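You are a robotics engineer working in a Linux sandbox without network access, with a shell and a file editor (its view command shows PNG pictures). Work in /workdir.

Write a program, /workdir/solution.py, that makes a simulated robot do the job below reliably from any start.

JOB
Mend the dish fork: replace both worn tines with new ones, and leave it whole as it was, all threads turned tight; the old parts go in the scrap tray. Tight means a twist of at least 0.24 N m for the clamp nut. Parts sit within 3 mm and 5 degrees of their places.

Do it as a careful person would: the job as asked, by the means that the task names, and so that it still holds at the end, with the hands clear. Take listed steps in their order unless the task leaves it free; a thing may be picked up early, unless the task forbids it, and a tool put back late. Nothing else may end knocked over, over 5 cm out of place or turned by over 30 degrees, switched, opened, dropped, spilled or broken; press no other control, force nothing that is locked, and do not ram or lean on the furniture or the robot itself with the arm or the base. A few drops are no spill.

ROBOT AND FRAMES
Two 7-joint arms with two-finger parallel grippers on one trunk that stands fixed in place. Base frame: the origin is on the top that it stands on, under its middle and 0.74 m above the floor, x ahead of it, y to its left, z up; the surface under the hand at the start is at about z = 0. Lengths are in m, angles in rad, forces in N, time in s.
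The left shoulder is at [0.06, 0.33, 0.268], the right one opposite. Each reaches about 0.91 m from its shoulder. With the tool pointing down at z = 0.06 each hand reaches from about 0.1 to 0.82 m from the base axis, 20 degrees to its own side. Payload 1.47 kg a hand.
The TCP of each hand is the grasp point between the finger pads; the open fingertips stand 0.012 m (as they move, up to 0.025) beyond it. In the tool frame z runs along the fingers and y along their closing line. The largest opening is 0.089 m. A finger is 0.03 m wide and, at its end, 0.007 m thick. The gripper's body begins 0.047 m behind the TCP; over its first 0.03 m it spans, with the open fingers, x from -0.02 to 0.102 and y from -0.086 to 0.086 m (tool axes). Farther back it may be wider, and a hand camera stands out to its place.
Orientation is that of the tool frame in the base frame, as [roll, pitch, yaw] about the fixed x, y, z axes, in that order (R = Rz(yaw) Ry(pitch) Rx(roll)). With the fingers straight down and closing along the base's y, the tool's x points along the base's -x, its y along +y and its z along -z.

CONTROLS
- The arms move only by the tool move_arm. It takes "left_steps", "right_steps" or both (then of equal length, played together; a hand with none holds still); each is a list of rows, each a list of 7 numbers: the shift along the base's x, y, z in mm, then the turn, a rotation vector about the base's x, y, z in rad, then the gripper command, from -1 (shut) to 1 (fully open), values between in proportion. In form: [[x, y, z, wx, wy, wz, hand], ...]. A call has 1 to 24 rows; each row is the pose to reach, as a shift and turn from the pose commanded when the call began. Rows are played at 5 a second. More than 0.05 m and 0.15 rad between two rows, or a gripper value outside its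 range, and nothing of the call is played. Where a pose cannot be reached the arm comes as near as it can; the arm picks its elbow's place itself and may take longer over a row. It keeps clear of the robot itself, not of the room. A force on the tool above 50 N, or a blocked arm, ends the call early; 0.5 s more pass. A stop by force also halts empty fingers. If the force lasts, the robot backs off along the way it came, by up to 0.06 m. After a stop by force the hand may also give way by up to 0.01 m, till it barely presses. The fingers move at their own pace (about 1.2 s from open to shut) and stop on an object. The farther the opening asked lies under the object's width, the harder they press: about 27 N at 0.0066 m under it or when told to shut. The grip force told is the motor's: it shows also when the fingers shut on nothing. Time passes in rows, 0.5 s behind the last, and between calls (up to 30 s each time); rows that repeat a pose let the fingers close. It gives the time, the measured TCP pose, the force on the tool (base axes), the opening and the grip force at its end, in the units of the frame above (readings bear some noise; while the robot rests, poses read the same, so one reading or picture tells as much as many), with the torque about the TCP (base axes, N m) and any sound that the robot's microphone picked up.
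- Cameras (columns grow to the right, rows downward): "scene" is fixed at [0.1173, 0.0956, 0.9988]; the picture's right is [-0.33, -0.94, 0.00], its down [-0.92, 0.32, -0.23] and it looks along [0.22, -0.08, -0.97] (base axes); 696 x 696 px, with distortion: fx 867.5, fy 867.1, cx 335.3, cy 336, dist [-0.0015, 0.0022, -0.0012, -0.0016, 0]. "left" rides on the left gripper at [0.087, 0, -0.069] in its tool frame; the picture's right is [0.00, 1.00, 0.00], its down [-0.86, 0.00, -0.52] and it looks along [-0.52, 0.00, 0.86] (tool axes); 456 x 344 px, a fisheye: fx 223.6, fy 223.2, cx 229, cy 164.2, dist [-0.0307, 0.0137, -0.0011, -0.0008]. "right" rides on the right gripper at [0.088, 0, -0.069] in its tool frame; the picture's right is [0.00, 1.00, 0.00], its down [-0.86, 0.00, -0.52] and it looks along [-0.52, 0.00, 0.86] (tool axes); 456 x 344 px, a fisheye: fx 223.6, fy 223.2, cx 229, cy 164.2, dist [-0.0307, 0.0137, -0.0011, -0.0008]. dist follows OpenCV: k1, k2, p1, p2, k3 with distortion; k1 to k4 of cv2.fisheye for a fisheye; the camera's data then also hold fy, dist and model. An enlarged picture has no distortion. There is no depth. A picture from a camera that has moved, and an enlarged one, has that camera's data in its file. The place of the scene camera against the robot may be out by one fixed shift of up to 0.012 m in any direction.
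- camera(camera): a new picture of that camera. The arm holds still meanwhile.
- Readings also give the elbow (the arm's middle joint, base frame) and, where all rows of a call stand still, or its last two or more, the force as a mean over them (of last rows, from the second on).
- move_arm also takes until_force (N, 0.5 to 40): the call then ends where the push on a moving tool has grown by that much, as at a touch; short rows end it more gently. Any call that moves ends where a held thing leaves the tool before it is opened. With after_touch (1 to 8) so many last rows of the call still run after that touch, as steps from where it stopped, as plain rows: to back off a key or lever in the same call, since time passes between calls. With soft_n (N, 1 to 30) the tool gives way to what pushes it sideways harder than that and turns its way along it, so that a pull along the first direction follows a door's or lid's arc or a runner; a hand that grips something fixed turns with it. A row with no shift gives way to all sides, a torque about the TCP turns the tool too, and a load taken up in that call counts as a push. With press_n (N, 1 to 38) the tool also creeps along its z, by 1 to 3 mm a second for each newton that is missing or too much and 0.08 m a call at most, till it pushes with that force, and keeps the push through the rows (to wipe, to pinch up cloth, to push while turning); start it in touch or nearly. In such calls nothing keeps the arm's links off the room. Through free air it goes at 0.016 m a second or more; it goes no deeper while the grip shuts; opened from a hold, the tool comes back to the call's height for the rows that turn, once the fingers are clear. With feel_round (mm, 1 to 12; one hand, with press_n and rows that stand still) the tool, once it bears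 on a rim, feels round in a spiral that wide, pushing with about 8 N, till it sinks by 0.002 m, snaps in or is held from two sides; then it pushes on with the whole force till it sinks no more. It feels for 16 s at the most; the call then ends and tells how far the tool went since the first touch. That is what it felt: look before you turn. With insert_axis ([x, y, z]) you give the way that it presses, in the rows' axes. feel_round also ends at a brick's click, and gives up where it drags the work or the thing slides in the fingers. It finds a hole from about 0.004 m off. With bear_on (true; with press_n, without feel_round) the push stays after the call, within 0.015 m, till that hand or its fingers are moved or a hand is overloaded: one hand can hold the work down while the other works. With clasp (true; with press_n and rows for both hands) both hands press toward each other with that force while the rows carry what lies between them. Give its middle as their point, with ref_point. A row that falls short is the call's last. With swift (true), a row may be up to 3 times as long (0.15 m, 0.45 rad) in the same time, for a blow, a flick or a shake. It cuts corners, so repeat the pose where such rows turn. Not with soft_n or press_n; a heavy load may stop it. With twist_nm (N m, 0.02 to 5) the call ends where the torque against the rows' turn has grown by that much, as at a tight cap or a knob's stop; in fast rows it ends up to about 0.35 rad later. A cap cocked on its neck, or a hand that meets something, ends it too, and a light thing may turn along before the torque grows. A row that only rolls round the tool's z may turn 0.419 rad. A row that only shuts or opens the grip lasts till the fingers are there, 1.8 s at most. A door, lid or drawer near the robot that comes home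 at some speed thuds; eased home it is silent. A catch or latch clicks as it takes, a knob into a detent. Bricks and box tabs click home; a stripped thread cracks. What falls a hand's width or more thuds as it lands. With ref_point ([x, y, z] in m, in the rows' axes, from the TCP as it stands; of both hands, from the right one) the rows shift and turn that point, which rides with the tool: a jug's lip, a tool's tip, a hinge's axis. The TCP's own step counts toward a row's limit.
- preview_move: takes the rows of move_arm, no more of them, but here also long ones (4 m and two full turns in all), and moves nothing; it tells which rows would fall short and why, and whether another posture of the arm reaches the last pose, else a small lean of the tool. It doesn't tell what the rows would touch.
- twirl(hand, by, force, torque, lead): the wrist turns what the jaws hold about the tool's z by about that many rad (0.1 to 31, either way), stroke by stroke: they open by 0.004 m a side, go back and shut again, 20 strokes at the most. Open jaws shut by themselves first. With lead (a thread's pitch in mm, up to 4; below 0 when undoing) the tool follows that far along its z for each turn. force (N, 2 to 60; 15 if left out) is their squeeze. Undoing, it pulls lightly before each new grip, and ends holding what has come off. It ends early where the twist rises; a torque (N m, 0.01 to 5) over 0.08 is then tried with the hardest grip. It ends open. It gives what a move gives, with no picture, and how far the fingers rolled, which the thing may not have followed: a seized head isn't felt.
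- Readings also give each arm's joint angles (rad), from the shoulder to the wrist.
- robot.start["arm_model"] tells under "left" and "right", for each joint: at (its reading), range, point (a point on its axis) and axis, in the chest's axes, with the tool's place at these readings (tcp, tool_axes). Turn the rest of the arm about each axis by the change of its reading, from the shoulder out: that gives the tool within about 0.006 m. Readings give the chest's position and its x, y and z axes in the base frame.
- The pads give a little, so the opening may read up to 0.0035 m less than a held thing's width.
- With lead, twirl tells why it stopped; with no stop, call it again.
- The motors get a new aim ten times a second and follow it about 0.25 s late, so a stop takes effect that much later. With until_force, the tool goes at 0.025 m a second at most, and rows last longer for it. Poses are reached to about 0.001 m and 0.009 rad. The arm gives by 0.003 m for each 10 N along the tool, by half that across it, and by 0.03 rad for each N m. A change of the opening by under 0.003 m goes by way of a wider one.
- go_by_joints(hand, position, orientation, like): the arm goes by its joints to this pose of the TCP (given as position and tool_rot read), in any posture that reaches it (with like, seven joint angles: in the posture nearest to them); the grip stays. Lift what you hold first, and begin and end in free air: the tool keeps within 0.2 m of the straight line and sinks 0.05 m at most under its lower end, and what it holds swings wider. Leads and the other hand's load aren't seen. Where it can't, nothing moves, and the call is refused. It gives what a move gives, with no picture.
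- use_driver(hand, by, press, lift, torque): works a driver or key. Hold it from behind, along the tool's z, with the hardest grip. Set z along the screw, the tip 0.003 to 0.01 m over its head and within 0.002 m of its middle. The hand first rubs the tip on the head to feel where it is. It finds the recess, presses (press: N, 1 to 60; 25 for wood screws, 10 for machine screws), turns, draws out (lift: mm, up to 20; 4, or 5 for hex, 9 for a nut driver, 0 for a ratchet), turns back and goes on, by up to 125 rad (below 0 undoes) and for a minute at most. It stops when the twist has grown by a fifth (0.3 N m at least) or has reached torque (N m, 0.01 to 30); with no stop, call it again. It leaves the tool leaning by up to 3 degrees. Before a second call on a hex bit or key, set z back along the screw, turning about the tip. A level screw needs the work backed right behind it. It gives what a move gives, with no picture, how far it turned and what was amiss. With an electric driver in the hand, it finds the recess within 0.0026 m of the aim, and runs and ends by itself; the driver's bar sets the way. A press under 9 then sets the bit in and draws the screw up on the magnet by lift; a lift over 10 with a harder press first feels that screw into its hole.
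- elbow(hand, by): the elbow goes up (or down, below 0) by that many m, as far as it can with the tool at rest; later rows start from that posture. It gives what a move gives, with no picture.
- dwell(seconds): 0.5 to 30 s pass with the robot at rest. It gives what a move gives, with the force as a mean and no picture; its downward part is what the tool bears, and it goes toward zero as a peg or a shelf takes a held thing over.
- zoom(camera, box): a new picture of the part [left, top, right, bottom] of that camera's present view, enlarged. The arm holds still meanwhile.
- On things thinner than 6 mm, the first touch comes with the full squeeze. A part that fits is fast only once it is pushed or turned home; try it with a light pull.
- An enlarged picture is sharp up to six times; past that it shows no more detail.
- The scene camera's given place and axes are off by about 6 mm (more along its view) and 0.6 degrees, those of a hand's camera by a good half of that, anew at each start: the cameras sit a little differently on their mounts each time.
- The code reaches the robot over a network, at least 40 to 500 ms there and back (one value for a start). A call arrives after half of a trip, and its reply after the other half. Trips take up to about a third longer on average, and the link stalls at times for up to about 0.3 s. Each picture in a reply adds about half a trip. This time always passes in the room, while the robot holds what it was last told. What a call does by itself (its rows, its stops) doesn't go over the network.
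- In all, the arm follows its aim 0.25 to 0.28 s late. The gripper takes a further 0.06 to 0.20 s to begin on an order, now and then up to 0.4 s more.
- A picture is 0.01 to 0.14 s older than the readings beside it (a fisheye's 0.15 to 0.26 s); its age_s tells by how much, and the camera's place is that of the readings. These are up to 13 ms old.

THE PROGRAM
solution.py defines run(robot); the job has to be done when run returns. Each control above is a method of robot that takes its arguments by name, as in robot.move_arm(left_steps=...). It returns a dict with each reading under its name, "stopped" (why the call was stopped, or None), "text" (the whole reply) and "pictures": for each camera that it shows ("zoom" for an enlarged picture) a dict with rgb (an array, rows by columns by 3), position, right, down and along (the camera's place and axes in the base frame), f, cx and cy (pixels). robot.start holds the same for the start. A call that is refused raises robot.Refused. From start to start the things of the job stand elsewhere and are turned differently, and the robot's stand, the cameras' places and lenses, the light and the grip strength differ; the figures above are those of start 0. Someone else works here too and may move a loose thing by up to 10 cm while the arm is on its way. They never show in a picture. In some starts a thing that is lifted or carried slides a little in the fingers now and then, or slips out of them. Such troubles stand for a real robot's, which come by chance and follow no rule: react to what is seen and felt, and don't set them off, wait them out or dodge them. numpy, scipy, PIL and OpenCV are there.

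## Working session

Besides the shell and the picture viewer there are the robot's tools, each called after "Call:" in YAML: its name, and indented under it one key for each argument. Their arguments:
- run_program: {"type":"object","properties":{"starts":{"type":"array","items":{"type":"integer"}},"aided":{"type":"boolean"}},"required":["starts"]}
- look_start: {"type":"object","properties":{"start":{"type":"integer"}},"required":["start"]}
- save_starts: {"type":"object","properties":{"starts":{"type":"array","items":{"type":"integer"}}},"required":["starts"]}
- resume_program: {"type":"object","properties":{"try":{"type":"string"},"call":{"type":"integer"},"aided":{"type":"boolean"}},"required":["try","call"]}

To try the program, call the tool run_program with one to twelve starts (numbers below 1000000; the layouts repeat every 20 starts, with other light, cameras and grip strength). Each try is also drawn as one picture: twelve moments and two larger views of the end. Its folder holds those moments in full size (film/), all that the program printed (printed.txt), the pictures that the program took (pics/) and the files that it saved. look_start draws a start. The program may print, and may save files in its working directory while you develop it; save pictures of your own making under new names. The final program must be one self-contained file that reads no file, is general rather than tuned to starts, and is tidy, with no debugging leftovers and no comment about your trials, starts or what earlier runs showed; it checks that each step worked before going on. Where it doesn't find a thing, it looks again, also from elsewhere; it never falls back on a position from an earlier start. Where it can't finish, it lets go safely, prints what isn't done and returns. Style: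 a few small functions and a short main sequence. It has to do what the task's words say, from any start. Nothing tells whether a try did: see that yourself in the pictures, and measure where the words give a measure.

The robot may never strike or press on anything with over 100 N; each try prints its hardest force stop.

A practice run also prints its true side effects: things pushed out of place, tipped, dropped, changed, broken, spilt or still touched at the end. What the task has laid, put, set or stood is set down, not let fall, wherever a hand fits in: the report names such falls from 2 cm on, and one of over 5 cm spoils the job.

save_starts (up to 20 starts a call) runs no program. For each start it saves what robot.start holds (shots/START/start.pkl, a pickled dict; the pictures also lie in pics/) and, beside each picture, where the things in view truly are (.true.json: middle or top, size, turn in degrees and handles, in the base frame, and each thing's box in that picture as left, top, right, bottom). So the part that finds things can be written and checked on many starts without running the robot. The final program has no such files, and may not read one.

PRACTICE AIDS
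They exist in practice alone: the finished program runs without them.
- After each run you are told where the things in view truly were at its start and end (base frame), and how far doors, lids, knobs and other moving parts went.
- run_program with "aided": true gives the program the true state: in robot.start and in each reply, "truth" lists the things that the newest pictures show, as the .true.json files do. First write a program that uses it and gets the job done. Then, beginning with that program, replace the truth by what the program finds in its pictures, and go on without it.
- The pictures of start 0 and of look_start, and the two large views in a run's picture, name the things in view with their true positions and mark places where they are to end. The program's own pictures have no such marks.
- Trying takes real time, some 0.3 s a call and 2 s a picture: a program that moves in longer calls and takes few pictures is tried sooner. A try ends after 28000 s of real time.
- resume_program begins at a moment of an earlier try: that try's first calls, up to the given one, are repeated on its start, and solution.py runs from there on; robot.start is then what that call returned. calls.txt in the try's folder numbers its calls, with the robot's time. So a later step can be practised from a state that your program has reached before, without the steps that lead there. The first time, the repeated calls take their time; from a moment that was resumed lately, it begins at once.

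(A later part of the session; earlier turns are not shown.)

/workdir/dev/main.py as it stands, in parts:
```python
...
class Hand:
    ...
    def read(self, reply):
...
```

```bash
cd /workdir; sed -n 900,1330p dev/main.py; cat dev/hooks.py
```

```text
    def glimpse_fork(self, view):
        """The fork's rough pose from its two worn tines and the hood at one end of them."""
        bars = Shape(tine_edges(), [TINE_BAR], box(0, 170, -10, 10, 0, 12), "tan")
        found = [bar @ pose(85) for bar in spot([view], bars, (300, 0), 600, SEAT_Z)]
        for a, b in itertools.combinations(found, 2):
            along, across = apply(inv(a), b[:3, 3])[:2]
            if abs(abs(across) - 2 * TINE_Y) < 10 and abs(along) < 60:
                middle = a @ pose(along / 2, across / 2, -SEAT_Z)
                ends = [middle @ pose(yaw=yaw) @ pose(-114) for yaw in (0, np.pi)]
                white = [view.colours(level_grid(end[:, 3], 24, FORK_TOP, 3.0))["white"].mean() for end in ends]
                if max(white) > 0.3:
                    return ends[int(np.argmax(white))]
        return None

    def find_fork(self):
        later = (hand.look() for y in (0, 300, -300) for hand in self.overlook((300, y), 2))
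        for view in itertools.chain([self.hand.first_view, self.spare.first_view], later):
            self.fork = self.glimpse_fork(view)
            if self.fork is not None:
                return
        raise Trouble("the fork was not found")

    def measure_fork(self):
        """Looks at the fork from all round: gives its exact pose and the camera's true mounting."""
        hand, shape, views, guesses = self.hand, whole_fork(), [], []
        for yaw, x, z in ((0, 10, 190), (-np.pi / 2, -30, 215), (-np.pi / 2, 110, 215),
                          (np.pi / 2, -30, 215), (np.pi / 2, 110, 215), (np.pi, 30, 175)):
            tool = self.fork @ pose(x, 0, z, yaw) @ pose(-30) @ DOWN
            if hand.reaches(tool):
                hand.travel(tool, WIDE_OPEN)
                views.append(hand.look(apply(self.fork, box_points(shape.outer, 40.0))))
                spread = (10, 10, 0, 0, 0, 0.02) if guesses else (24, 14, 0, 0, 0, 0.07)
                self.fork = locate(views[-1], shape, self.fork, self.fork, spread)[0]
                guesses.append(locate(views[-1], shape, self.fork, self.fork, (6, 6, 9, 0, 0, 0.012))[0])
        self.fork, share = solve_mount(views, guesses, shape)
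        if len(views) < 3 or share < 0.45:
            raise Trouble("the fork could not be measured")

    def survey(self):
        """Finds the new tines and the tray, and maps the free table."""
        centre, views = apply(self.fork, (90, 0, 0)), []
        for hand in itertools.chain(self.overlook(centre), self.overlook(apply(self.fork, (300, 0, 0)))):
            views.append(hand.look())
            tines, trays = spot(views, NEW_TINE, centre, 390, 0), spot(views, TRAY, centre, 600, 0)
            if len(views) >= 3 and len(tines) >= 2 and trays:
                self.map_table(views, [(trays[0], [TRAY_BOX])] + [(placed, [TINE_BOX]) for placed in tines[:2]])
                return tines[:2], trays[0]
        raise Trouble("the new tines or the scrap tray were not found")

    def map_table(self, views, loose):
        """Makes room(points): the distance from all that is foreign to the job, taken to rise steeply."""
        cell = 4.0
        points = level_grid(self.fork[:, 3], 560, 0, cell)
        known = clearance(points.reshape(-1, 3), [(self.fork, [box(-100, 200, -72, 72, 0, 9)]), *loose]) < 20
        clear = np.any([view.colours(points)["table"] for view in views], 0) | known.reshape(points.shape[:2])
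        room = cell * (distance_transform_edt(clear) - distance_transform_edt(~clear))
        self.room = lambda places: 0.3 * places[:, 2] + map_coordinates(
            room, (places - points[0, 0])[:, :2].T / cell, order=0, cval=-99)

    def inspect(self, part, spread):
        """Looks closely at where the part should lie; tells whether it is there."""
        view, pivot = self.hand.look(part.corners(14)), pose(*part.middle, heading(part.pose))
        shape, solids, guesses = part.shape, self.solids(part), [part.pose]
        if len(shape.twins) == 1:
            guesses.append(pivot @ pose(yaw=np.pi) @ inv(pivot) @ part.pose)
        placed, share = max((locate(view, shape, guess, pivot, spread, solids) for guess in guesses), key=lambda fit:
                            align([view], shape, fit[0], (1.0, 0.7, 0.5), pivot, (2, 2, 2, 0, 0, 0.02), solids)[1])
        part.lost = share < 0.68
        part.pose = part.pose if part.lost else placed
        return not part.lost

    def scan(self, part, last, margin, wrong=()):
        """Rough poses of a part within margin of last, and the views from all sides that gave them."""
        shape, barred = part.shape, self.solids(part) + list(wrong)
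        bounds = box(*np.ravel(shape.outer.T + [-margin, margin]))
        area = np.clip(apply(last, box_points(bounds, 30.0)), [-np.inf, -np.inf, 0], [np.inf, np.inf, 60])
        views = [hand.look(area) for hand in self.overlook(apply(last, shape.middle), 4, 210)]
        return views, hunt(views, shape, last, np.ptp(bounds, axis=0).max() / 2,
                           lambda points: (clearance(points, barred) == 0) | (self.room(points * [1, 1, 0]) < -12))

    def search(self, part):
        """Looks for a part that has fallen or been moved: where it last was, then ever wider around."""
        wrong = []
        wide = (self.scan(part, pose(x, y) @ part.pose, 150, wrong)[1][0]
                for x, y in ((0, 0), (0, 0), (0, 200), (0, -200), (0, 0), (-150, 0), (150, 0)))
        for guess in itertools.chain([part.pose], wide):
            views, rough = self.scan(part, guess, 35)
            placed, share = best_fit(views, part.shape, [guess, *rough[:10]], self.solids(part))
            if share > 0.63:
                part.found_at(placed)
                self.hand.skyline = max(FORK_TOP, part.corners(0)[:, 2].max())
                return
            wrong.append((placed, [part.shape.outer]))
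        raise Lost(f"the {part.name} was not found")

    # ---- planning

    def room_for(self, tool, opening, part):
        """Whether the arm can hold the open gripper there without touching anything but the part."""
        points = apply(tool, gripper_points(opening))
        return (self.hand.reaches(tool) and points[:, 2].min() > 0.5 and self.room(points).min() > 2
                and clearance(points, self.solids(part)).min() > 1.5
                and (tool[2, 2] < -0.98 or self.hand.can_lean(tool)))

    def usable(self, part, placed, grasps):
        if len(part.shape.twins) > 1:
            grasps = sorted(grasps, key=lambda grasp: self.hand.wrist_turn(placed @ grasp.tool))
        for grasp in grasps:
            after = None if grasp.lay is None else apply(grasp.lay @ grasp.tool, gripper_points(grasp.width))
            if (after is None or after[:, 2].min() > 0.5) and self.room_for(placed @ grasp.tool, grasp.opening, part):
                yield grasp

    def grasps_for(self, part):
        return (grasp for way in part.ways(part.pose) for grasp in self.usable(part, part.pose, way))

    def choose_grasp(self, part):
        """The best grasp that there is room for, or the next one after each miss."""
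        grasps = list(itertools.islice(self.grasps_for(part), part.misses + 1))
        if not grasps:
            raise Trouble(f"no room to grasp the {part.name}")
        return grasps[-1]

    def tool_for(self, part, goal):
        """A tool pose within reach that brings the held part to goal."""
        tools = [goal @ twin @ inv(part.in_hand) for twin in part.shape.twins if twin[2, 2] * goal[2, 2] > 0.99]
        return next((tool for tool in tools if self.hand.reaches(tool)), goal @ inv(part.in_hand))

    def free_place(self, part, lay, tools):
        """A clear spot near the fork where the held part can lie as in lay and be taken on from.

        tools(goal) gives the poses of the tool that need room when it is set down at goal.
        """
        flat = part.shape.lying(face_up(lay))
        outline, onward = apply(flat, box_points(part.shape.outer, 15.0)) * [1, 1, 0], part.ways(flat)[0]
        column = np.vstack([outline + [0, 0, z] for z in (3, 30, 55)])
        things = [(self.fork, STAND), *self.bad_places] + [
            (other.pose, [other.shape.outer]) for other in self.parts if other is not part]
        shifts, turns = grid(*[np.arange(-300, 301, 20)] * 2), np.pi / 4 * np.array([0, 2, -2, 4, 1, -1, 3, -3])
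        for (gap, leeway), turn in itertools.product(((38, 0), (24, 0), (24, 50), (15, 130)), turns):
            places = []
            for place in (pose(x, y) @ self.fork @ pose(yaw=turn) for x, y in shifts):
                room, radius = self.room(apply(place, outline)).min(), self.hand.radius(place)
                if (room > gap - 10 and 275 < radius < 570 + leeway and apart(place, pose()) > 155
                        and self.spare.radius(place) > 230 - leeway):
                    places.append((apart(place, self.fork) - 2.5 * min(room, 95) + 2 * max(radius, 520), place))
            for _, place in sorted(places, key=lambda pair: pair[0]):
                if (clearance(apply(place, column), things).min() > gap
                        and all(self.room_for(tool, part.grasp.opening, part) for tool in tools(place @ lay))
                        and any(self.usable(part, place @ flat, onward))):
                    return place @ lay
        raise Trouble(f"no room to set down the {part.name}")

    # ---- handling

    def persist(self, step, *args):
        """Does a step; after a mishap the hand gets clear and the step begins anew."""
        for attempt in range(TRIES):
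            try:
                if attempt:
                    self.hand.get_clear()
                return step(*args)
            except Trouble as trouble:
                if attempt == TRIES - 1 or isinstance(trouble, Lost):
                    raise

    def make_way(self, part):
        """Moves the nearest part that lies loose on the table away from one that it crowds."""
        gaps = {other: clearance(part.corners(0), [(other.pose, [other.shape.outer])]).min()
                for other in self.parts if other is not part and other.grasps and abs(other.pose[2, 3]) < 1}
        other = min(gaps, key=gaps.get, default=None)
        if other and gaps[other] < 35 and any(self.grasps_for(other)):
            self.set_aside(other)

    def approach(self, part):
        """Hovers over the part's grasp until it is seen to lie right there."""
        for _ in range(4):
            if part.lost:
                self.search(part)
            if not any(self.grasps_for(part)):
                self.make_way(part)
            grasp, before = self.choose_grasp(part), part.middle
            self.hand.travel(part.pose @ grasp.tool @ pose(z=-HOVER), grasp.opening)
            if self.inspect(part, (8, 8, 0, 0, 0, yaw_spread(part))) and np.linalg.norm(part.middle - before) < 12:
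                return self.choose_grasp(part)
        raise Trouble(f"the {part.name} could not be pinned down")

    def close_on(self, part, grasp):
        hand, tool = self.hand, part.pose @ grasp.tool
        hand.travel(tool @ pose(z=-HOVER), grasp.opening)
        hand.settle(tool @ pose(z=-20 if grasp.lay is None else -40), within=0.7)
        way = difference(tool, hand.tool)[:3] @ tool[:3, 2]
        hand.play(hand.path(hand.aim @ pose(z=way), 4.0), until_force=5)
        if apply(inv(tool), hand.tool[:3, 3])[2] < -2.5:
            raise Trouble(f"the fingers met something on the way to the {part.name}")
        hand.set_fingers(0)
        if not hand.grips(grasp.width):
            hand.set_fingers(grasp.opening)
            raise Trouble(f"the fingers missed the {part.name}")
        hand.held, part.grasp, part.in_hand = part, grasp, inv(hand.tool) @ part.pose

    def grab(self, part):
        """Takes the part as it lies and eases it up off its seat."""
        try:
            self.close_on(part, self.approach(part))
        except Trouble:
            part.misses, part.lost = part.misses + 1, True
            raise
        part.misses, self.hand.skyline = 0, FORK_TOP
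        self.hand.rise(self.hand.aim[2, 3] + 28, stride=4.0)

    def pick(self, part):
        """Takes the part upright into the hand; one that has toppled is first stood up on the table."""
        for _ in range(5):
            if self.hand.held is not part:
                self.grab(part)
            if part.grasp.lay is None:
                return
            self.put_down(part)
        raise Trouble(f"the {part.name} could not be stood up")

    def measure_held(self, part):
        """Sees how the part now lies between the fingers: slid, and perhaps tilted as well."""
        hand = self.hand
        guess, pivot = hand.tool @ part.in_hand, hand.tool @ pose(z=fingertip(part.grasp.width) - 6)
        view = hand.look(part.corners(14, guess))
        turn = np.pi / 12 if part.shape is NUT else 0.012
        level, tilted = (locate(view, part.shape, guess, pivot, (10, 1, 6, 0.07 * tilt, tilt, turn))
                         for tilt in (0.0, 0.15))
        placed, share = tilted if tilted[1] > level[1] + 0.05 else level
        if share < 0.75:
            along = locate(view, part.shape, guess, pivot, (100, 1, 3, 0, 0, turn))[0]
            placed, share = max((placed, share), locate(view, part.shape, along, pivot, (10, 1, 12, 0.07, 0.15, turn)),
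                                key=lambda fit: fit[1])
        if share > 0.5:
            part.in_hand = inv(hand.tool) @ placed

    def set_down(self, part, goal, entry, push=0.0, slack=2.5):
        """Carries the held part over goal and lowers it from just above the height entry.

        Where it stops short, it is tried a little to each side or, with push, feels its way in.
        """
        hand = self.hand
        hand.travel(self.tool_for(part, pose(z=entry + 22) @ goal))
        self.measure_held(part)
        tool = self.tool_for(part, goal)
        for beside in PROBES[:1 if push or slack > 2.5 else None]:
            hand.settle(pose(*beside, entry + 3) @ tool, part.in_hand[:3, 3])
            hand.lower(tool[2, 3] - 3)
            if push and (hand.tool[2, 3] > tool[2, 3] + slack or part.shape is HOOD and not hand.snapped):
                hand.press_home(push)
            short = hand.tool[2, 3] - tool[2, 3]
            if short < slack:
                part.pose, part.misses = pose(z=max(short - 2, 0)) @ tool @ part.in_hand, 0
                return
        part.misses += 1
        raise Trouble(f"the {part.name} stopped {short:.0f} mm short of its place")

    def release(self, part):
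        """Lets go of the part and looks at how it lies."""
        self.hand.let_go(part.grasp.opening)
        if not self.inspect(part, (4, 4, 0, 0, 0, yaw_spread(part))):
            self.search(part)

    def turn_over(self, part):
        """Stands a tine that is held by one end on its other end, and draws it down flat, right side up."""
        hand, length, tip = self.hand, 190.0, pose(z=fingertip(part.grasp.width))
        by_lip = part.grasp.tool[0, 3] > part.shape.middle[0]
        last = pose(*part.shape.middle[:2], 3, np.pi * by_lip) @ pose(-85) @ DOWN
        arc = [last @ offset([1.35 * length * (np.cos(slope) - 1), 0, -length * np.sin(slope), 0, -0.75 * slope, 0])
               @ inv(tip) for slope in np.linspace(1.3, 0, 48)]
        goal = self.free_place(part, part.shape.lying(FACES[2]), lambda goal: [goal @ tool for tool in arc[::-9]])
        self.bad_places.append((goal, [part.shape.outer]))
        hand.travel(pose(z=25) @ goal @ arc[0])
        hand.lower(hand.aim[2, 3] - 45, force=3.0)
        higher = difference(hand.aim, goal @ arc[0])[2]
        hand.play([pose(z=higher * share) @ goal @ tool for share, tool in zip(np.linspace(1, 0, 48), arc)],
                  until_force=25)
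        part.pose = goal
        hand.let_go(part.grasp.opening)
        self.search(part)

    def put_down(self, part):
        if part.grasp.end_over:
            self.turn_over(part)
            return
        lay = part.shape.lying(FACES[2]) if part.grasp.lay is None else part.grasp.lay
        goal = self.free_place(part, lay, lambda goal: [self.tool_for(part, goal)])
        self.bad_places.append((goal, [part.shape.outer]))
        self.set_down(part, goal, 6, slack=5)
        self.bad_places.pop()
        self.release(part)

    # ---- the steps of the job

    def set_aside(self, part):
        self.pick(part)
        self.put_down(part)

    def scrap(self, part, tray):
        """Lays a worn tine in the tray, whichever side of it is up; one that has fallen in is laid anew."""
        hand = self.hand
        if part.lost:
            self.search(part)
        if not lies_in(part, tray) or part.misses < 2 and any(self.grasps_for(part)):
            if hand.held is not part:
                self.grab(part)
            hand.travel(self.tool_for(part, pose(z=110) @ self.bed(part, tray)))
            if not self.inspect(tray, (16, 16, 0, 0, 0, 0.2)):
                views = [hand.look() for _ in self.overlook(tray.middle, 2)]
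                tray.pose = [*spot(views, TRAY, tray.middle, 300, 0), tray.pose][0]
                raise Trouble("the scrap tray is not where it was seen")
            self.set_down(part, self.bed(part, tray), 30, slack=13)
            self.release(part)
        if not lies_in(part, tray):
            raise Trouble(f"the {part.name} is not in the scrap tray")

    def bed(self, part, tray):
        """A place along the tray for the held tine, clear of what is in there and easy to reach."""
        lay = part.shape.lying(face_up(DOWN @ part.in_hand))
        others = [(other.pose, other.shape.boxes) for other in self.parts if other not in (part, tray)]
        beds = [(rank, tray.pose @ pose(x, side * y, 4, yaw) @ lay)
                for rank, (x, y) in enumerate(((0, 22), (10, 22), (-10, 22), (10, 13), (-10, 13), (0, 32), (0, 0)))
                for side in (1, -1) for yaw in (0, np.pi)]

        def merit(rank, bed):
            tool, gap = bed @ inv(part.in_hand), clearance(part.corners(0, bed), others).min()
            return self.hand.reaches(tool), min(gap, 14), -rank, self.hand.radius(tool)

        return max(beds, key=lambda pair: merit(*pair))[1]

    def fit(self, part, goal, entry, push=0.0):
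        """Puts a part in its place on the fork; one that keeps missing is laid down and grasped anew."""
        if self.hand.held is part and part.misses > 1:
            self.put_down(part)
        self.pick(part)
        self.set_down(part, goal, entry - goal[2, 3], push)
        self.release(part)
        distance, angle = part.off_place(goal)
        if distance > 2.0 or angle > 0.05:
            raise Trouble(f"the {part.name} sits {distance:.1f} mm out of place")
        if part.shape is HOOD and not self.hand.snapped:
            raise Trouble("the hood has not snapped on")

    def unscrew(self, nut):
        """Turns the nut off the stud; ends with it in the fingers."""
        hand, grasp = self.hand, self.approach(nut)
        tool = pose(*self.fork[:2, 3], nut.pose[2, 3], heading(nut.pose)) @ grasp.tool
        hand.settle(pose(z=20) @ tool)
        hand.settle(tool)
        for attempt in range(5):
            if "come off" in hand.twirl(-4.9, **({"torque": 1.0} if attempt == 0 else {})):
                hand.asked, hand.held, nut.grasp, nut.in_hand = 0, nut, grasp, inv(grasp.tool)
                return
        nut.lost = True
        raise Trouble("the nut did not come off")

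    def screw_on(self, nut):
        """Sets the nut over the stud, turns it tight and sees that it is down on the plate."""
        hand, seat = self.hand, self.fork @ pose(z=NUT_Z)
        if nut.lost:
            self.search(nut)
        if hand.held is not nut and nut.off_place(seat)[0] < THREAD - 1:
            self.unscrew(nut)
        self.pick(nut)
        self.set_down(nut, pose(z=THREAD) @ seat, STUD_TOP - NUT_Z - THREAD, push=8)
        hand.held, nut.pose, stopped = None, seat, ""
        for _ in range(5):
            stopped = stopped or hand.twirl(4.9, torque=TWIST)
        hand.let_go(nut.grasp.opening)
        if not self.inspect(nut, (0, 0, 9, 0, 0, np.pi / 12)):
            raise Trouble("the nut has come off the stud")
        if "torque asked for" not in stopped or nut.off_place(seat)[0] > 2.0:
            raise Trouble("the nut did not go down tight")

    def stand_down(self):
        """Puts down whatever is held and takes the hand up and clear."""
        hand, part = self.hand, self.hand.held
        for step in (lambda: hand.held and self.put_down(part),
                     lambda: hand.held and (hand.lower(20.0), hand.let_go(part.grasp.opening)),
                     lambda: hand.rise(SURVEY_Z)):
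            with contextlib.suppress(Trouble, hand.robot.Refused):
                step()


def lies_in(part, tray):
    corners = apply(inv(tray.pose), part.corners(0))
    return (abs(corners[:, :2]) < TRAY_BOX[1, :2]).all() and corners[:, 2].max() < 36


def plan(bench):
    """Looks the bench over; gives the steps of the job as (words, step, arguments)."""
    bench.persist(bench.spare.park)
    bench.find_fork()
    bench.persist(bench.measure_fork)
    new_poses, tray_pose = bench.persist(bench.survey)
    fork = bench.fork
    seats = [fork @ pose(0, y, SEAT_Z) for y in (-TINE_Y, TINE_Y)]
    hood = Part("hood", HOOD, fork @ pose(z=HOOD_Z), upright_grasps(55, 72, 31, [0], (np.pi / 2, -np.pi / 2)))
    nut = Part("nut", NUT, fork @ pose(z=NUT_Z), upright_grasps(31, 48, 4.5, [0], np.arange(12) * np.pi / 6))
    plate = Part("clamp plate", PLATE, fork @ pose(z=PLATE_Z), upright_grasps(76, WIDE_OPEN, 1.5, [0], (0, np.pi)))
    worn = [tine("worn tine", WORN_TINE, seat) for seat in seats]
    new = sorted((tine("new tine", NEW_TINE, placed) for placed in new_poses),
                 key=lambda part: abs(apply(inv(fork), part.middle)[1]))
    seats.sort(key=lambda seat: -apart(seat, new[1].pose))
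    tray = Part("scrap tray", TRAY, tray_pose)
    bench.parts = [hood, nut, plate, *worn, *new, tray]
    return [("take the hood off", bench.set_aside, hood),
            ("undo the nut", bench.unscrew, nut),
            ("set the nut aside", bench.set_aside, nut),
            ("take the clamp plate off", bench.set_aside, plate),
            *[("scrap a worn tine", bench.scrap, part, tray) for part in worn],
            *[("fit a new tine", bench.fit, part, seat, PIN_TOP) for part, seat in zip(new, seats)],
            ("fit the clamp plate", bench.fit, plate, plate.pose, STUD_TOP),
            ("turn the nut tight", bench.screw_on, nut),
            ("fit the hood", bench.fit, hood, hood.pose, NUT_Z + 18, 22)]


def run(robot):
    bench, steps = Bench(robot), [("mend the fork",)]
    try:
        steps = plan(bench)
        while steps:
            bench.persist(*steps[0][1:])
            steps.pop(0)
    except (Trouble, robot.Refused) as trouble:
        print(f"Stopped: {trouble}. Not done: {', '.join(step[0] for step in steps)}.")
    bench.stand_down()


# ---- development hooks
import time as _time, pickle as _pickle, traceback as _tb
import builtins as _b
_LOG = open('log.txt', 'w')
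def print(*a): _b.print(*a, file=_LOG, flush=True)
np.set_printoptions(precision=2, suppress=True, linewidth=200)
_N = [0]; _T0 = _time.time(); _STATE = {'t': 0, 'truth': None}
def _ps(T): return f"({T[0,3]:.1f},{T[1,3]:.1f},{T[2,3]:.1f} yaw {np.degrees(heading(T)):.1f} up {T[2,:3]})"
def _name(shape): return next((k for k, v in globals().items() if v is shape), 'FORK')
def _draw(view, shape, placed, solids, tag):
    im = view.picture['rgb'][:, :, ::-1].copy()
    ed = view.visible(shape, placed, solids)
    if len(ed):
        e, nn, w = view.edges_near(ed, placed, 0.5)
        px = view.pixels(apply(inv(view.camera) @ placed, ed[:, :3]))
        for a, b, c in zip(px, e, w):
            ok = np.hypot(*(a - b)) < 0.45 * view.per_mm(ed,placed) and c > 0.1
            cv2.circle(im, tuple(np.round(a * 16).astype(int).tolist()), 14, (0, 255, 0) if ok else (0, 0, 255), -1, cv2.LINE_AA, 4)
    cv2.putText(im, tag, (3, im.shape[0] - 6), 0, 0.5, (0, 255, 255), 1)
    return im
def _pack(view):
    pic = dict(view.picture); pic['rgb'] = cv2.imencode('.png', pic['rgb'])[1]
    return dict(picture=pic, gripper=view.gripper, mount=view.hand.mount, table=view.hand.table)
_locate = locate
def locate(view, shape, guess, pivot, spread, solids=(), *a, **k):
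    t = _time.process_time(); placed, share = _locate(view, shape, guess, pivot, spread, solids, *a, **k)
    _N[0] += 1
    cv2.imwrite(f'fit_{_N[0]:03d}.jpg', _draw(view, shape, placed, solids, f'{_N[0]} {_name(shape)} {share:.2f}'))
    _pickle.dump(dict(_pack(view), shape=_name(shape), guess=guess, pivot=pivot, spread=spread, solids=list(solids), placed=placed, share=share, held=getattr(view.hand.held, 'name', None)), open(f'fit_{_N[0]:03d}.pkl', 'wb'))
    print(f'  fit {_N[0]} {_name(shape)} {_ps(placed)} share {share:.2f} d {difference(placed, guess) * [1,1,1,57.3,57.3,57.3]} cpu {_time.process_time() - t:.1f}')
    return placed, share
_scan = Bench.scan; _NAME = {'HOOD': 'fork hood', 'NUT': 'clamp nut', 'PLATE': 'clamp plate', 'NEW_TINE': 'new tine', 'WORN_TINE': 'worn tine'}
def _true(part, mid):
    ts = [t for t in _STATE['truth'] or [] if t['name'] == _NAME[_name(part.shape)]]
    return min(ts, key=lambda t: np.linalg.norm(1000 * np.array(t['centre']) - mid)) if ts else None
def _scan2(self, part, last, margin, wrong=()):
    views, rough = _scan(self, part, last, margin, wrong); _N[0] += 1; _STATE['scan'] = (views, _N[0]); _STATE['shares'] = []
    cv2.imwrite(f'hunt_{_N[0]:03d}.jpg', np.hstack([_draw(v, part.shape, rough[0], self.solids(part), f'{_N[0]}') for v in views]))
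    _pickle.dump(dict(views=[_pack(v) for v in views], shape=_name(part.shape), last=last, margin=margin, wrong=list(wrong), solids=self.solids(part), rough=rough[:12], truth=_STATE['truth']), open(f'hunt_{_N[0]:03d}.pkl', 'wb'))
    print(f'scan {_N[0]} {"wide" if margin > 60 else "close"} {_name(part.shape)} {apply(rough[0], part.shape.middle).round(0)}')
    return views, rough
Bench.scan = _scan2
_refine = refine
def refine(views, shape, rough, solids):
    placed, share = _refine(views, shape, rough, solids); _STATE['shares'].append(share)
    print(f'  refine {apply(placed, shape.middle).round(0)} up {placed[2, :3]} {share:.2f}'); return placed, share
_found = Part.found_at
def _found2(self, placed):
    _found(self, placed); t = _true(self, self.middle); views, n = _STATE['scan']
    cv2.imwrite(f'hunt_{n:03d}.jpg', np.hstack([_draw(v, self.shape, self.pose, (), f'{n}') for v in views]))
    print(f'FOUND {n} {self.middle.round(0)} tilt {np.degrees(np.arccos(np.clip(self.pose[2, 2], -1, 1))):.0f} s{max(_STATE["shares"]):.2f}' + (f' true {t["tilt"]} e{np.linalg.norm(1000 * np.array(t["centre"]) - self.middle):.0f}' if t else ''))
Part.found_at = _found2
_solve = solve_mount
def solve_mount(views, *a):
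    f, s = _solve(views, *a); print('  MOUNT fork', _ps(f), round(s, 2)); return f, s
_spot = spot
def spot(views, shape, *a):
    r = _spot(views, shape, *a); print('  spot', _name(shape), [_ps(p @ pose(shape.middle[0])) for p in r]); return r
class _Spy:
    def __init__(s, robot): s._r = robot; s.start = robot.start; s.Refused = robot.Refused; s.n = 0
    def __getattr__(s, name):
        def call(**k):
            r = getattr(s._r, name)(**k); s.n += 1
            if r.get('truth'): _STATE['truth'] = r['truth']
            if 't' in r and name not in ('camera', 'zoom'):
                _STATE['t'] = r['t']; h = k.get('hand') or ('left' if 'left_steps' in k else 'right')
                ex = [(l[:60] if 'force on the tool changed' in l else l[:220]) for l in r['text'].split('\n') if not l.startswith(('left_', 'right_', 'chest', 't:', 'truth')) and 'joints allow' not in l]
                print(f"    #{s.n} {r['t']:.0f}s {name[:4]} {h[0]} {np.array(r[h+'_position'])*1000} rot {wrap(r[h+'_tool_rot'][0]-np.pi):.3f} {r[h+'_tool_rot'][1]:.3f} {r[h+'_tool_rot'][2]:.3f} o {r[h+'_opening']*1000:.1f} g {r[h+'_grasp_force']:.0f} F {r[h+'_contact_force']} Tz {r[h+'_torque'][2]} q {np.round(r[h+'_joint angles'],1).tolist()} ez {r[h+'_elbow'][2]:.2f}", {a: b for a, b in k.items() if 'steps' not in a and a != 'hand'} or '', ex or '')
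            return r
        return call
def _trace(cls, name):
    f = getattr(cls, name)
    def g(self, *a, **k):
        print(f'{name} {getattr(a[0], "name", "") if a else ""} [sim {_STATE["t"]:.0f} real {_time.time() - _T0:.0f}]'); r = f(self, *a, **k)
        if name == 'set_down': print(f'  down {a[0].name} short {(self.hand.tool @ a[0].in_hand)[2,3] - a[1][2,3]:.1f}')
        if name == 'fit': d, an = a[0].off_place(a[1]); print(f'OK {a[0].name} {d:.1f} {np.degrees(an):.1f}')
        if name == 'screw_on': print(f'OK nut z {a[0].pose[2,3]:.1f}')
        if name == 'close_on' and a[1].lay is not None: print(f'WAY {a[0].name} up {a[0].pose[2,:3].round(1)} to {a[1].lay[2,:3].round(1)} tool {self.hand.tool[2,:3].round(1)}')
        return r
    setattr(cls, name, g)
for _n in ('measure_fork', 'survey', 'close_on', 'set_down', 'search', 'unscrew', 'screw_on', 'set_aside', 'scrap', 'fit'):
    _trace(Bench, _n)
_ti = Trouble.__init__
def _tinit(self, *a):
    _ti(self, *a)
    _N[0] += 1; print('TROUBLE', _N[0], *a); _STATE['nt'] = _STATE.get('nt', 0) + 1
    if _STATE['nt'] > 30 or _time.time() - _T0 > 3600: raise RuntimeError('cut off')
    for c in ('left', 'scene'): cv2.imwrite(f'trouble_{_N[0]:03d}_{c}.jpg', _STATE['robot'].camera(camera=c)['pictures'][c]['rgb'][:, :, ::-1])
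Trouble.__init__ = _tinit
_run = run
def run(robot):
    _STATE['robot'] = _Spy(robot)
    try: globals().get('_scenario', _run)(_STATE['robot'])
    except Exception: print(_tb.format_exc())
    print(f'END sim {_STATE["t"]:.0f} real {_time.time() - _T0:.0f}')
```

```bash
cd /workdir; cat dev/main.py dev/hooks.py > solution.py; python -c "import ast;ast.parse(open('solution.py').read())"; cat dev/sum.sh; cat dev/show.sh
```

```text
#!/bin/bash
for d in $(ls -dv /workdir/runs/$1_*); do echo -n "== $(basename $d): "; grep -hE "^(TROUBLE|END|OK|WAY|DROP|FAILED|Stopped|FOUND|scan.*wide)|crack|Error" $d/log.txt | grep -v "left the fingers" | sed -E 's/ rot .* ez [0-9.]+//; s/TROUBLE/T/; s/^scan ([0-9]+) wide.*/w\1/; s/^OK.*/ok/; s/^WAY.*/WAY/; s/FOUND/F/; s/ +/ /g; s/\[ /[/g; s/\. / /g; s/\.\]/]/g; s/-0([] ])/0\1/g; s/ the / /g; s/ of its place//; s/END sim/END/' | cut -c1-${2:-70} | tr '\n' '|' ; echo; done
#!/bin/bash
# show.sh run pattern before after
grep -B$3 -A$4 -m${5:-1} -E "$2" /workdir/runs/$1/log.txt | grep -v "^  refine" | sed -E "s/ q \[.*ez [0-9.]+//; s/ Tz [-0-9.]+//; s/ cpu [0-9.]+//; s/ +/ /g; s/stopped in row/row/; s/\(left hand\): the force on the tool changed/touch/; s/'stops so far[^']*'//; s/move l //; s/-0\.000/0/g; s/0\.000/0/g" | cut -c1-${6:-170}
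```

Call:
run_program:
  starts: [308,317,306,310,302,307,309,311,314,315,318,319]

```text
start 308: the program ran to its end; ended at 1095 s after 418 calls; force stops 1, the hardest at 50 N; side effects: none; picture: runs/026_start308/film.png
truly, at the start (base frame, m): new tine middle [0.375, 0.275, 0.009], turned -91.0 degrees; new tine middle [0.429, 0.317, 0.009], turned -93.0 degrees; fork hood middle [0.296, 0.2, 0.065], turned -90.0 degrees; worn tine middle [0.27, 0.289, 0.053], turned -90.0 degrees; worn tine middle [0.322, 0.289, 0.053], turned -90.0 degrees; scrap tray top [0.246, 0.57, 0.004], turned -58.0 degrees; stop pin middle [0.416, -0.15, 0.011], turned 90.0 degrees; stop pin middle [0.361, -0.15, 0.011], turned 90.0 degrees; leaflet middle [0.603, 0.249, 0.133], turned -94.0 degrees; thumb nut middle [0.416, -0.21, 0.009], turned 90.0 degrees; thumb nut middle [0.356, -0.21, 0.009], turned 90.0 degrees; scrap tray middle [0.246, 0.57, 0.015], turned -58.0 degrees; tag reader middle [0.356, -0.275, 0.008], turned -86.0 degrees; stop bar middle [0.441, -0.3, 0.006], turned -2.0 degrees; number tag middle [0.271, -0.26, 0.024], turned 0.0 degrees; tag holder middle [0.271, -0.26, 0.01], turned -90.0 degrees
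truly, at the end (base frame, m): new tine middle [0.269, 0.289, 0.053], turned -90.0 degrees; new tine middle [0.321, 0.289, 0.053], turned -89.0 degrees; fork hood middle [0.296, 0.2, 0.065], turned -90.0 degrees; worn tine middle [0.255, 0.55, 0.013], turned 32.0 degrees; worn tine middle [0.232, 0.587, 0.013], turned 32.0 degrees; scrap tray top [0.246, 0.57, 0.004], turned -58.0 degrees; leaflet middle [0.603, 0.249, 0.133], turned -94.0 degrees

start 317: the program ran to its end; ended at 868 s after 281 calls; force stops 0; side effects: none; picture: runs/026_start317/film.png
truly, at the start (base frame, m): new tine middle [0.403, 0.301, 0.009], turned 93.0 degrees; new tine middle [0.479, 0.335, 0.009], turned 95.0 degrees; fork hood middle [0.296, 0.2, 0.065], turned -90.0 degrees; worn tine middle [0.27, 0.289, 0.053], turned -90.0 degrees; worn tine middle [0.322, 0.289, 0.053], turned -90.0 degrees; scrap tray top [0.237, 0.507, 0.004], turned -91.0 degrees; scrap tray middle [0.237, 0.507, 0.015], turned -91.0 degrees; leaflet middle [0.616, 0.29, 0.133], turned -91.0 degrees; stop pin middle [0.361, -0.15, 0.011], turned 90.0 degrees; stop pin middle [0.416, -0.15, 0.011], turned 90.0 degrees; thumb nut middle [0.356, -0.21, 0.009], turned 90.0 degrees; thumb nut middle [0.416, -0.21, 0.009], turned 90.0 degrees
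truly, at the end (base frame, m): new tine middle [0.27, 0.289, 0.053], turned -90.0 degrees; new tine middle [0.322, 0.289, 0.053], turned -90.0 degrees; fork hood middle [0.296, 0.2, 0.065], turned -90.0 degrees; worn tine middle [0.237, 0.485, 0.013], turned 0.0 degrees; worn tine middle [0.238, 0.53, 0.013], turned -1.0 degrees; scrap tray top [0.237, 0.507, 0.004], turned -91.0 degrees; leaflet middle [0.616, 0.29, 0.133], turned -91.0 degrees; scrap tray middle [0.237, 0.507, 0.015], turned -91.0 degrees

start 306: the program ran to its end; ended at 972 s after 290 calls; force stops 0; side effects: none; picture: runs/026_start306/film.png
truly, at the start (base frame, m): new tine middle [0.367, 0.022, 0.009], turned -82.0 degrees; new tine middle [0.458, 0.048, 0.009], turned 109.0 degrees; fork hood middle [0.296, -0.1, 0.065], turned -90.0 degrees; worn tine middle [0.27, -0.011, 0.053], turned -90.0 degrees; worn tine middle [0.322, -0.011, 0.053], turned -90.0 degrees; scrap tray top [0.333, 0.254, 0.004], turned -97.0 degrees; scrap tray middle [0.333, 0.254, 0.015], turned -97.0 degrees; leaflet middle [0.625, -0.03, 0.133], turned -90.0 degrees; stop pin middle [0.416, -0.45, 0.011], turned 90.0 degrees; stop pin middle [0.361, -0.45, 0.011], turned 90.0 degrees; thumb nut middle [0.416, -0.51, 0.009], turned 90.0 degrees; thumb nut middle [0.356, -0.51, 0.009], turned 90.0 degrees
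truly, at the end (base frame, m): new tine middle [0.27, -0.01, 0.053], turned -90.0 degrees; new tine middle [0.322, -0.011, 0.053], turned -90.0 degrees; clamp plate middle [0.297, -0.1, 0.062], turned -90.0 degrees; fork hood middle [0.296, -0.1, 0.065], turned -90.0 degrees; worn tine middle [0.333, 0.275, 0.013], turned -8.0 degrees; worn tine middle [0.33, 0.231, 0.013], turned -7.0 degrees; scrap tray top [0.333, 0.254, 0.004], turned -97.0 degrees; leaflet middle [0.625, -0.03, 0.133], turned -90.0 degrees

start 310: the program ran to its end; ended at 957 s after 343 calls; force stops 0; side effects: none; picture: runs/026_start310/film.png
truly, at the start (base frame, m): new tine middle [0.136, 0.047, 0.009], turned 77.0 degrees; new tine middle [0.424, 0.031, 0.009], turned -75.0 degrees; fork hood middle [0.296, -0.1, 0.065], turned -90.0 degrees; worn tine middle [0.27, -0.011, 0.053], turned -90.0 degrees; worn tine middle [0.322, -0.011, 0.053], turned -90.0 degrees; scrap tray top [0.305, 0.257, 0.004], turned -85.0 degrees; leaflet middle [0.603, -0.048, 0.133], turned -89.0 degrees; scrap tray middle [0.305, 0.257, 0.015], turned -85.0 degrees
truly, at the end (base frame, m): new tine middle [0.271, -0.01, 0.053], turned -90.0 degrees; new tine middle [0.323, -0.011, 0.053], turned -90.0 degrees; clamp plate middle [0.296, -0.099, 0.062], turned -90.0 degrees; clamp nut middle [0.296, -0.1, 0.075], turned 63.0 degrees; fork hood middle [0.296, -0.1, 0.065], turned -90.0 degrees; worn tine middle [0.303, 0.278, 0.013], turned 5.0 degrees; worn tine middle [0.305, 0.235, 0.013], turned 5.0 degrees; scrap tray top [0.305, 0.257, 0.004], turned -85.0 degrees; leaflet middle [0.603, -0.048, 0.133], turned -89.0 degrees

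start 302: the program ran to its end; ended at 779 s after 251 calls; force stops 0; side effects: none; picture: runs/026_start302/film.png
truly, at the start (base frame, m): new tine middle [0.294, 0.126, 0.009], turned -15.0 degrees; new tine middle [0.469, 0.073, 0.009], turned 100.0 degrees; fork hood middle [0.296, -0.1, 0.065], turned -90.0 degrees; worn tine middle [0.27, -0.011, 0.053], turned -90.0 degrees; worn tine middle [0.322, -0.011, 0.053], turned -90.0 degrees; scrap tray top [0.402, 0.289, 0.004], turned -83.0 degrees; leaflet middle [0.623, -0.05, 0.133], turned -90.0 degrees; scrap tray middle [0.402, 0.289, 0.015], turned -83.0 degrees
truly, at the end (base frame, m): new tine middle [0.27, -0.011, 0.053], turned -90.0 degrees; new tine middle [0.322, -0.012, 0.053], turned -90.0 degrees; fork hood middle [0.296, -0.1, 0.065], turned -90.0 degrees; worn tine middle [0.401, 0.311, 0.013], turned 7.0 degrees; worn tine middle [0.406, 0.267, 0.013], turned 7.0 degrees; scrap tray top [0.402, 0.289, 0.004], turned -83.0 degrees; leaflet middle [0.623, -0.05, 0.133], turned -90.0 degrees

start 307: the program ran to its end; ended at 830 s after 243 calls; force stops 0; side effects: none; picture: runs/026_start307/film.png
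truly, at the start (base frame, m): new tine middle [0.446, 0.153, 0.009], turned -96.0 degrees; new tine middle [0.161, 0.037, 0.009], turned -75.0 degrees; fork hood middle [0.296, 0.0, 0.065], turned -90.0 degrees; worn tine middle [0.27, 0.089, 0.053], turned -90.0 degrees; worn tine middle [0.322, 0.089, 0.053], turned -90.0 degrees; scrap tray top [0.268, 0.397, 0.004], turned -103.0 degrees; stop pin middle [0.416, -0.35, 0.011], turned 90.0 degrees; scrap tray middle [0.268, 0.397, 0.015], turned -103.0 degrees; thumb nut middle [0.416, -0.41, 0.009], turned 90.0 degrees; stop pin middle [0.361, -0.35, 0.011], turned 90.0 degrees; stop bar middle [0.441, -0.5, 0.006], turned -2.0 degrees; thumb nut middle [0.356, -0.41, 0.009], turned 90.0 degrees; tag reader middle [0.356, -0.475, 0.008], turned -86.0 degrees; yellow lane button middle [0.271, 0.654, 0.024], turned -90.0 degrees; leaflet middle [0.62, 0.129, 0.133], turned -91.0 degrees; red lane button middle [0.221, 0.654, 0.024], turned -90.0 degrees
truly, at the end (base frame, m): new tine middle [0.321, 0.089, 0.053], turned -90.0 degrees; new tine middle [0.27, 0.089, 0.053], turned -90.0 degrees; fork hood middle [0.296, 0.0, 0.065], turned -90.0 degrees; worn tine middle [0.261, 0.376, 0.013], turned -13.0 degrees; worn tine middle [0.271, 0.419, 0.013], turned -13.0 degrees; scrap tray top [0.268, 0.397, 0.004], turned -103.0 degrees; leaflet middle [0.62, 0.129, 0.133], turned -91.0 degrees

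start 309: the program ran to its end; ended at 792 s after 231 calls; force stops 0; side effects: none; picture: runs/026_start309/film.png
truly, at the start (base frame, m): new tine middle [0.159, 0.061, 0.009], turned -125.0 degrees; new tine middle [0.29, 0.201, 0.009], turned 0.0 degrees; fork hood middle [0.296, -0.05, 0.065], turned -90.0 degrees; worn tine middle [0.27, 0.039, 0.053], turned -90.0 degrees; worn tine middle [0.322, 0.039, 0.053], turned -90.0 degrees; scrap tray top [0.28, 0.351, 0.004], turned -112.0 degrees; stop pin middle [0.416, -0.4, 0.011], turned 90.0 degrees; thumb nut middle [0.416, -0.46, 0.009], turned 90.0 degrees; stop pin middle [0.361, -0.4, 0.011], turned 90.0 degrees; thumb nut middle [0.356, -0.46, 0.009], turned 90.0 degrees; stop bar middle [0.441, -0.55, 0.006], turned -2.0 degrees; tag reader middle [0.356, -0.525, 0.008], turned -86.0 degrees; scrap tray middle [0.28, 0.351, 0.015], turned -112.0 degrees; leaflet middle [0.625, 0.02, 0.133], turned -90.0 degrees; number tag middle [0.271, -0.51, 0.024], turned 0.0 degrees; tag holder middle [0.271, -0.51, 0.01], turned -90.0 degrees
truly, at the end (base frame, m): new tine middle [0.27, 0.039, 0.053], turned -90.0 degrees; new tine middle [0.321, 0.039, 0.053], turned -90.0 degrees; fork hood middle [0.296, -0.05, 0.065], turned -90.0 degrees; worn tine middle [0.27, 0.332, 0.013], turned -22.0 degrees; worn tine middle [0.286, 0.374, 0.013], turned -22.0 degrees; scrap tray top [0.28, 0.351, 0.004], turned -112.0 degrees; leaflet middle [0.625, 0.02, 0.133], turned -90.0 degrees

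start 311: the program ran to its end; ended at 809 s after 250 calls; force stops 0; side effects: none; picture: runs/026_start311/film.png
truly, at the start (base frame, m): new tine middle [0.397, -0.031, 0.009], turned 101.0 degrees; new tine middle [0.465, 0.024, 0.009], turned -86.0 degrees; fork hood middle [0.296, -0.1, 0.065], turned -90.0 degrees; worn tine middle [0.27, -0.011, 0.053], turned -90.0 degrees; worn tine middle [0.322, -0.011, 0.053], turned -90.0 degrees; scrap tray top [0.447, 0.256, 0.004], turned -90.0 degrees; scrap tray middle [0.447, 0.256, 0.015], turned -90.0 degrees; leaflet middle [0.605, -0.1, 0.133], turned -90.0 degrees; stop pin middle [0.361, -0.45, 0.011], turned 90.0 degrees; stop pin middle [0.416, -0.45, 0.011], turned 90.0 degrees; yellow lane button middle [0.271, 0.554, 0.024], turned -90.0 degrees
truly, at the end (base frame, m): new tine middle [0.27, -0.012, 0.053], turned -90.0 degrees; new tine middle [0.322, -0.011, 0.053], turned -90.0 degrees; fork hood middle [0.296, -0.1, 0.065], turned -90.0 degrees; worn tine middle [0.446, 0.278, 0.013], turned 0.0 degrees; worn tine middle [0.448, 0.235, 0.013], turned 0.0 degrees; scrap tray top [0.447, 0.256, 0.004], turned -90.0 degrees; leaflet middle [0.605, -0.1, 0.133], turned -90.0 degrees

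start 314: the program ran to its end; ended at 819 s after 264 calls; force stops 0; side effects: none; picture: runs/026_start314/film.png
truly, at the start (base frame, m): new tine middle [0.108, 0.139, 0.009], turned 113.0 degrees; new tine middle [0.419, 0.138, 0.009], turned -59.0 degrees; fork hood middle [0.296, 0.1, 0.065], turned -90.0 degrees; worn tine middle [0.27, 0.189, 0.053], turned -90.0 degrees; worn tine middle [0.322, 0.189, 0.053], turned -90.0 degrees; scrap tray top [0.341, 0.515, 0.004], turned -106.0 degrees; leaflet middle [0.617, 0.177, 0.133], turned -90.0 degrees; scrap tray middle [0.341, 0.515, 0.015], turned -106.0 degrees; stop pin middle [0.416, -0.25, 0.011], turned 90.0 degrees; stop pin middle [0.361, -0.25, 0.011], turned 90.0 degrees
truly, at the end (base frame, m): new tine middle [0.27, 0.19, 0.053], turned -90.0 degrees; new tine middle [0.323, 0.189, 0.053], turned -90.0 degrees; fork hood middle [0.296, 0.1, 0.065], turned -90.0 degrees; worn tine middle [0.335, 0.495, 0.013], turned -16.0 degrees; worn tine middle [0.345, 0.537, 0.013], turned -16.0 degrees; scrap tray top [0.341, 0.515, 0.004], turned -106.0 degrees; leaflet middle [0.617, 0.177, 0.133], turned -90.0 degrees

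start 315: the program ran to its end; ended at 833 s after 265 calls; force stops 0; side effects: none; picture: runs/026_start315/film.png
truly, at the start (base frame, m): new tine middle [0.409, 0.046, 0.009], turned 93.0 degrees; new tine middle [0.46, 0.02, 0.009], turned -89.0 degrees; fork hood middle [0.296, -0.1, 0.065], turned -90.0 degrees; worn tine middle [0.27, -0.011, 0.053], turned -90.0 degrees; worn tine middle [0.322, -0.011, 0.053], turned -90.0 degrees; scrap tray top [0.414, 0.301, 0.004], turned -103.0 degrees; leaflet middle [0.594, -0.112, 0.133], turned -91.0 degrees; scrap tray middle [0.414, 0.301, 0.015], turned -103.0 degrees; stop pin middle [0.361, -0.45, 0.011], turned 90.0 degrees; stop pin middle [0.416, -0.45, 0.011], turned 90.0 degrees
truly, at the end (base frame, m): new tine middle [0.27, -0.012, 0.053], turned -90.0 degrees; new tine middle [0.322, -0.012, 0.053], turned -90.0 degrees; fork hood middle [0.296, -0.1, 0.065], turned -90.0 degrees; worn tine middle [0.408, 0.28, 0.013], turned -13.0 degrees; worn tine middle [0.417, 0.323, 0.013], turned -13.0 degrees; scrap tray top [0.414, 0.301, 0.004], turned -103.0 degrees; leaflet middle [0.594, -0.112, 0.133], turned -91.0 degrees

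start 318: the program ran to its end; ended at 885 s after 268 calls; force stops 0; side effects: none; picture: runs/026_start318/film.png
truly, at the start (base frame, m): new tine middle [0.382, -0.083, 0.009], turned -83.0 degrees; new tine middle [0.446, 0.016, 0.009], turned 94.0 degrees; fork hood middle [0.296, -0.1, 0.065], turned -90.0 degrees; worn tine middle [0.27, -0.011, 0.053], turned -90.0 degrees; worn tine middle [0.322, -0.011, 0.053], turned -90.0 degrees; scrap tray top [0.427, 0.288, 0.004], turned -90.0 degrees; leaflet middle [0.625, -0.03, 0.133], turned -90.0 degrees; scrap tray middle [0.427, 0.288, 0.015], turned -90.0 degrees
truly, at the end (base frame, m): new tine middle [0.271, -0.01, 0.053], turned -90.0 degrees; new tine middle [0.322, -0.011, 0.053], turned -90.0 degrees; clamp plate middle [0.297, -0.101, 0.062], turned -90.0 degrees; clamp nut middle [0.296, -0.1, 0.075], turned 66.0 degrees; fork hood middle [0.296, -0.1, 0.065], turned -90.0 degrees; worn tine middle [0.427, 0.311, 0.013], turned 0.0 degrees; worn tine middle [0.427, 0.266, 0.013], turned 0.0 degrees; scrap tray top [0.427, 0.288, 0.004], turned -90.0 degrees; leaflet middle [0.625, -0.03, 0.133], turned -90.0 degrees

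start 319: the program ran to its end; ended at 832 s after 269 calls; force stops 0; side effects: none; picture: runs/026_start319/film.png
truly, at the start (base frame, m): new tine middle [0.384, 0.066, 0.009], turned 109.0 degrees; new tine middle [0.46, 0.039, 0.009], turned -88.0 degrees; fork hood middle [0.296, -0.1, 0.065], turned -90.0 degrees; worn tine middle [0.27, -0.011, 0.053], turned -90.0 degrees; worn tine middle [0.322, -0.011, 0.053], turned -90.0 degrees; scrap tray top [0.331, 0.311, 0.004], turned -83.0 degrees; scrap tray middle [0.331, 0.311, 0.015], turned -83.0 degrees; leaflet middle [0.603, -0.047, 0.133], turned -87.0 degrees; yellow lane button middle [0.271, 0.554, 0.024], turned -90.0 degrees; red lane button middle [0.221, 0.554, 0.024], turned -90.0 degrees; blue lane button middle [0.321, 0.606, 0.024], turned -90.0 degrees; button holder middle [0.246, 0.58, 0.012], turned -90.0 degrees
truly, at the end (base frame, m): new tine middle [0.269, -0.01, 0.053], turned -90.0 degrees; new tine middle [0.322, -0.011, 0.053], turned -90.0 degrees; fork hood middle [0.296, -0.1, 0.065], turned -90.0 degrees; worn tine middle [0.325, 0.333, 0.013], turned 7.0 degrees; worn tine middle [0.331, 0.289, 0.013], turned 7.0 degrees; scrap tray top [0.331, 0.311, 0.004], turned -83.0 degrees; leaflet middle [0.603, -0.047, 0.133], turned -87.0 degrees
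```

```bash
cd /workdir; dev/sum.sh 026 70; cd dev; OMP_NUM_THREADS=1 python v4.py 026 2>&1 | tail -30
```

```text
== 026_start302: ok|ok|ok|ok|ok|END 779 real 1372|
== 026_start306: ok|ok|ok|ok|T 64 hood stopped 34 mm short|T 69 hood stopped 22 mm short|T 74 left hand did not arrive (stopped in row 4 (left hand): force on |ok|END 972 real 1648|
== 026_start307: ok|ok|ok|ok|ok|END 830 real 1456|
== 026_start308: T 41 new tine stopped 17 mm short|ok|ok|T 53 fingers missed clamp plate|F 54 [175 -151 5] tilt 0 s0.95|WAY|ok|ok|T 71 hood has not snapped on|T 76 hood has not snapped on|ok|END 1095 real 1913|
== 026_start309: ok|ok|ok|ok|ok|END 792 real 1364|
== 026_start310: ok|T 49 new tine stopped 18 mm short|T 52 new tine stopped 17 mm short|ok|ok|ok|ok|END 957 real 1678|
== 026_start311: ok|ok|ok|ok|ok|END 809 real 1423|
== 026_start314: ok|ok|ok|ok|F 61 [297 -78 28] tilt 0 s0.68|T 65 hood stopped 4 mm short|ok|END 819 real 1451|
== 026_start315: ok|WAY|ok|ok|ok|ok|END 833 real 1460|
== 026_start317: ok|ok|ok|ok|ok|END 868 real 1493|
== 026_start318: T 28 scrap tray is not where it was seen|ok|F 50 [458 21 9] tilt 3 s0.77|ok|ok|ok|ok|END 885 real 1547|
== 026_start319: ok|ok|ok|ok|ok|END 832 real 1435|
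302 MISS+g70(-0.5,-0.2)>(-0.5,+0.1) ok -g69(-0.2,+0.2)>(+0.3,+0.0)
306 ok +g56(-0.3,-0.1)>(+1.0,-0.4) ok -g69(+0.5,-0.3)>(+0.3,-0.4)
307 ok +g71(-0.4,+0.1)>(+0.3,+0.1) ok -g70(-0.2,+0.0)>(-0.7,+1.0)
308 MISS+g71(-0.4,-0.6)>(+0.7,-0.6) MISS+g71(-0.4,-1.2)>(-1.0,-0.9) ok -g70(+0.3,-0.1)>(+0.0,-0.0)
309 ok -g71(+0.2,+0.1)>(-0.3,+0.6) ok +g70(+0.3,+0.3)>(+0.5,+0.0)
310 ok -g70(-0.2,-0.1)>(-0.4,-0.5) MISS+g70(-0.1,-0.1)>(+0.2,-0.4) MISS+g70(-0.1,-0.3)>(+0.5,+0.6) ok +g70(+0.5,-1.0)>(+0.7,-0.3)
311 ok +g70(+0.3,-0.4)>(-0.2,-0.0) ok -g136(+0.2,+0.1)>(-0.6,+0.2)
314 ok -g70(-0.4,+0.3)>(-0.4,-0.0) ok +g123(-0.1,+0.3)>(+0.4,+0.0)
315 ok +g69(-0.0,+0.4)>(-0.1,+0.3) ok -g70(+0.1,-0.1)>(-0.2,-0.8)
317 MISS+g68(+0.1,-0.3)>(-0.1,+0.6) MISS-g56(+0.2,-0.3)>(+0.3,+0.9)
318 ok +g70(+0.4,+0.2)>(+0.4,-0.8) ok -g70(+0.2,-0.4)>(-0.1,-0.3)
319 ok +g69(+0.0,+0.1)>(+0.3,+0.5) ok -g70(-0.3,-0.2)>(+0.2,+0.3)
```

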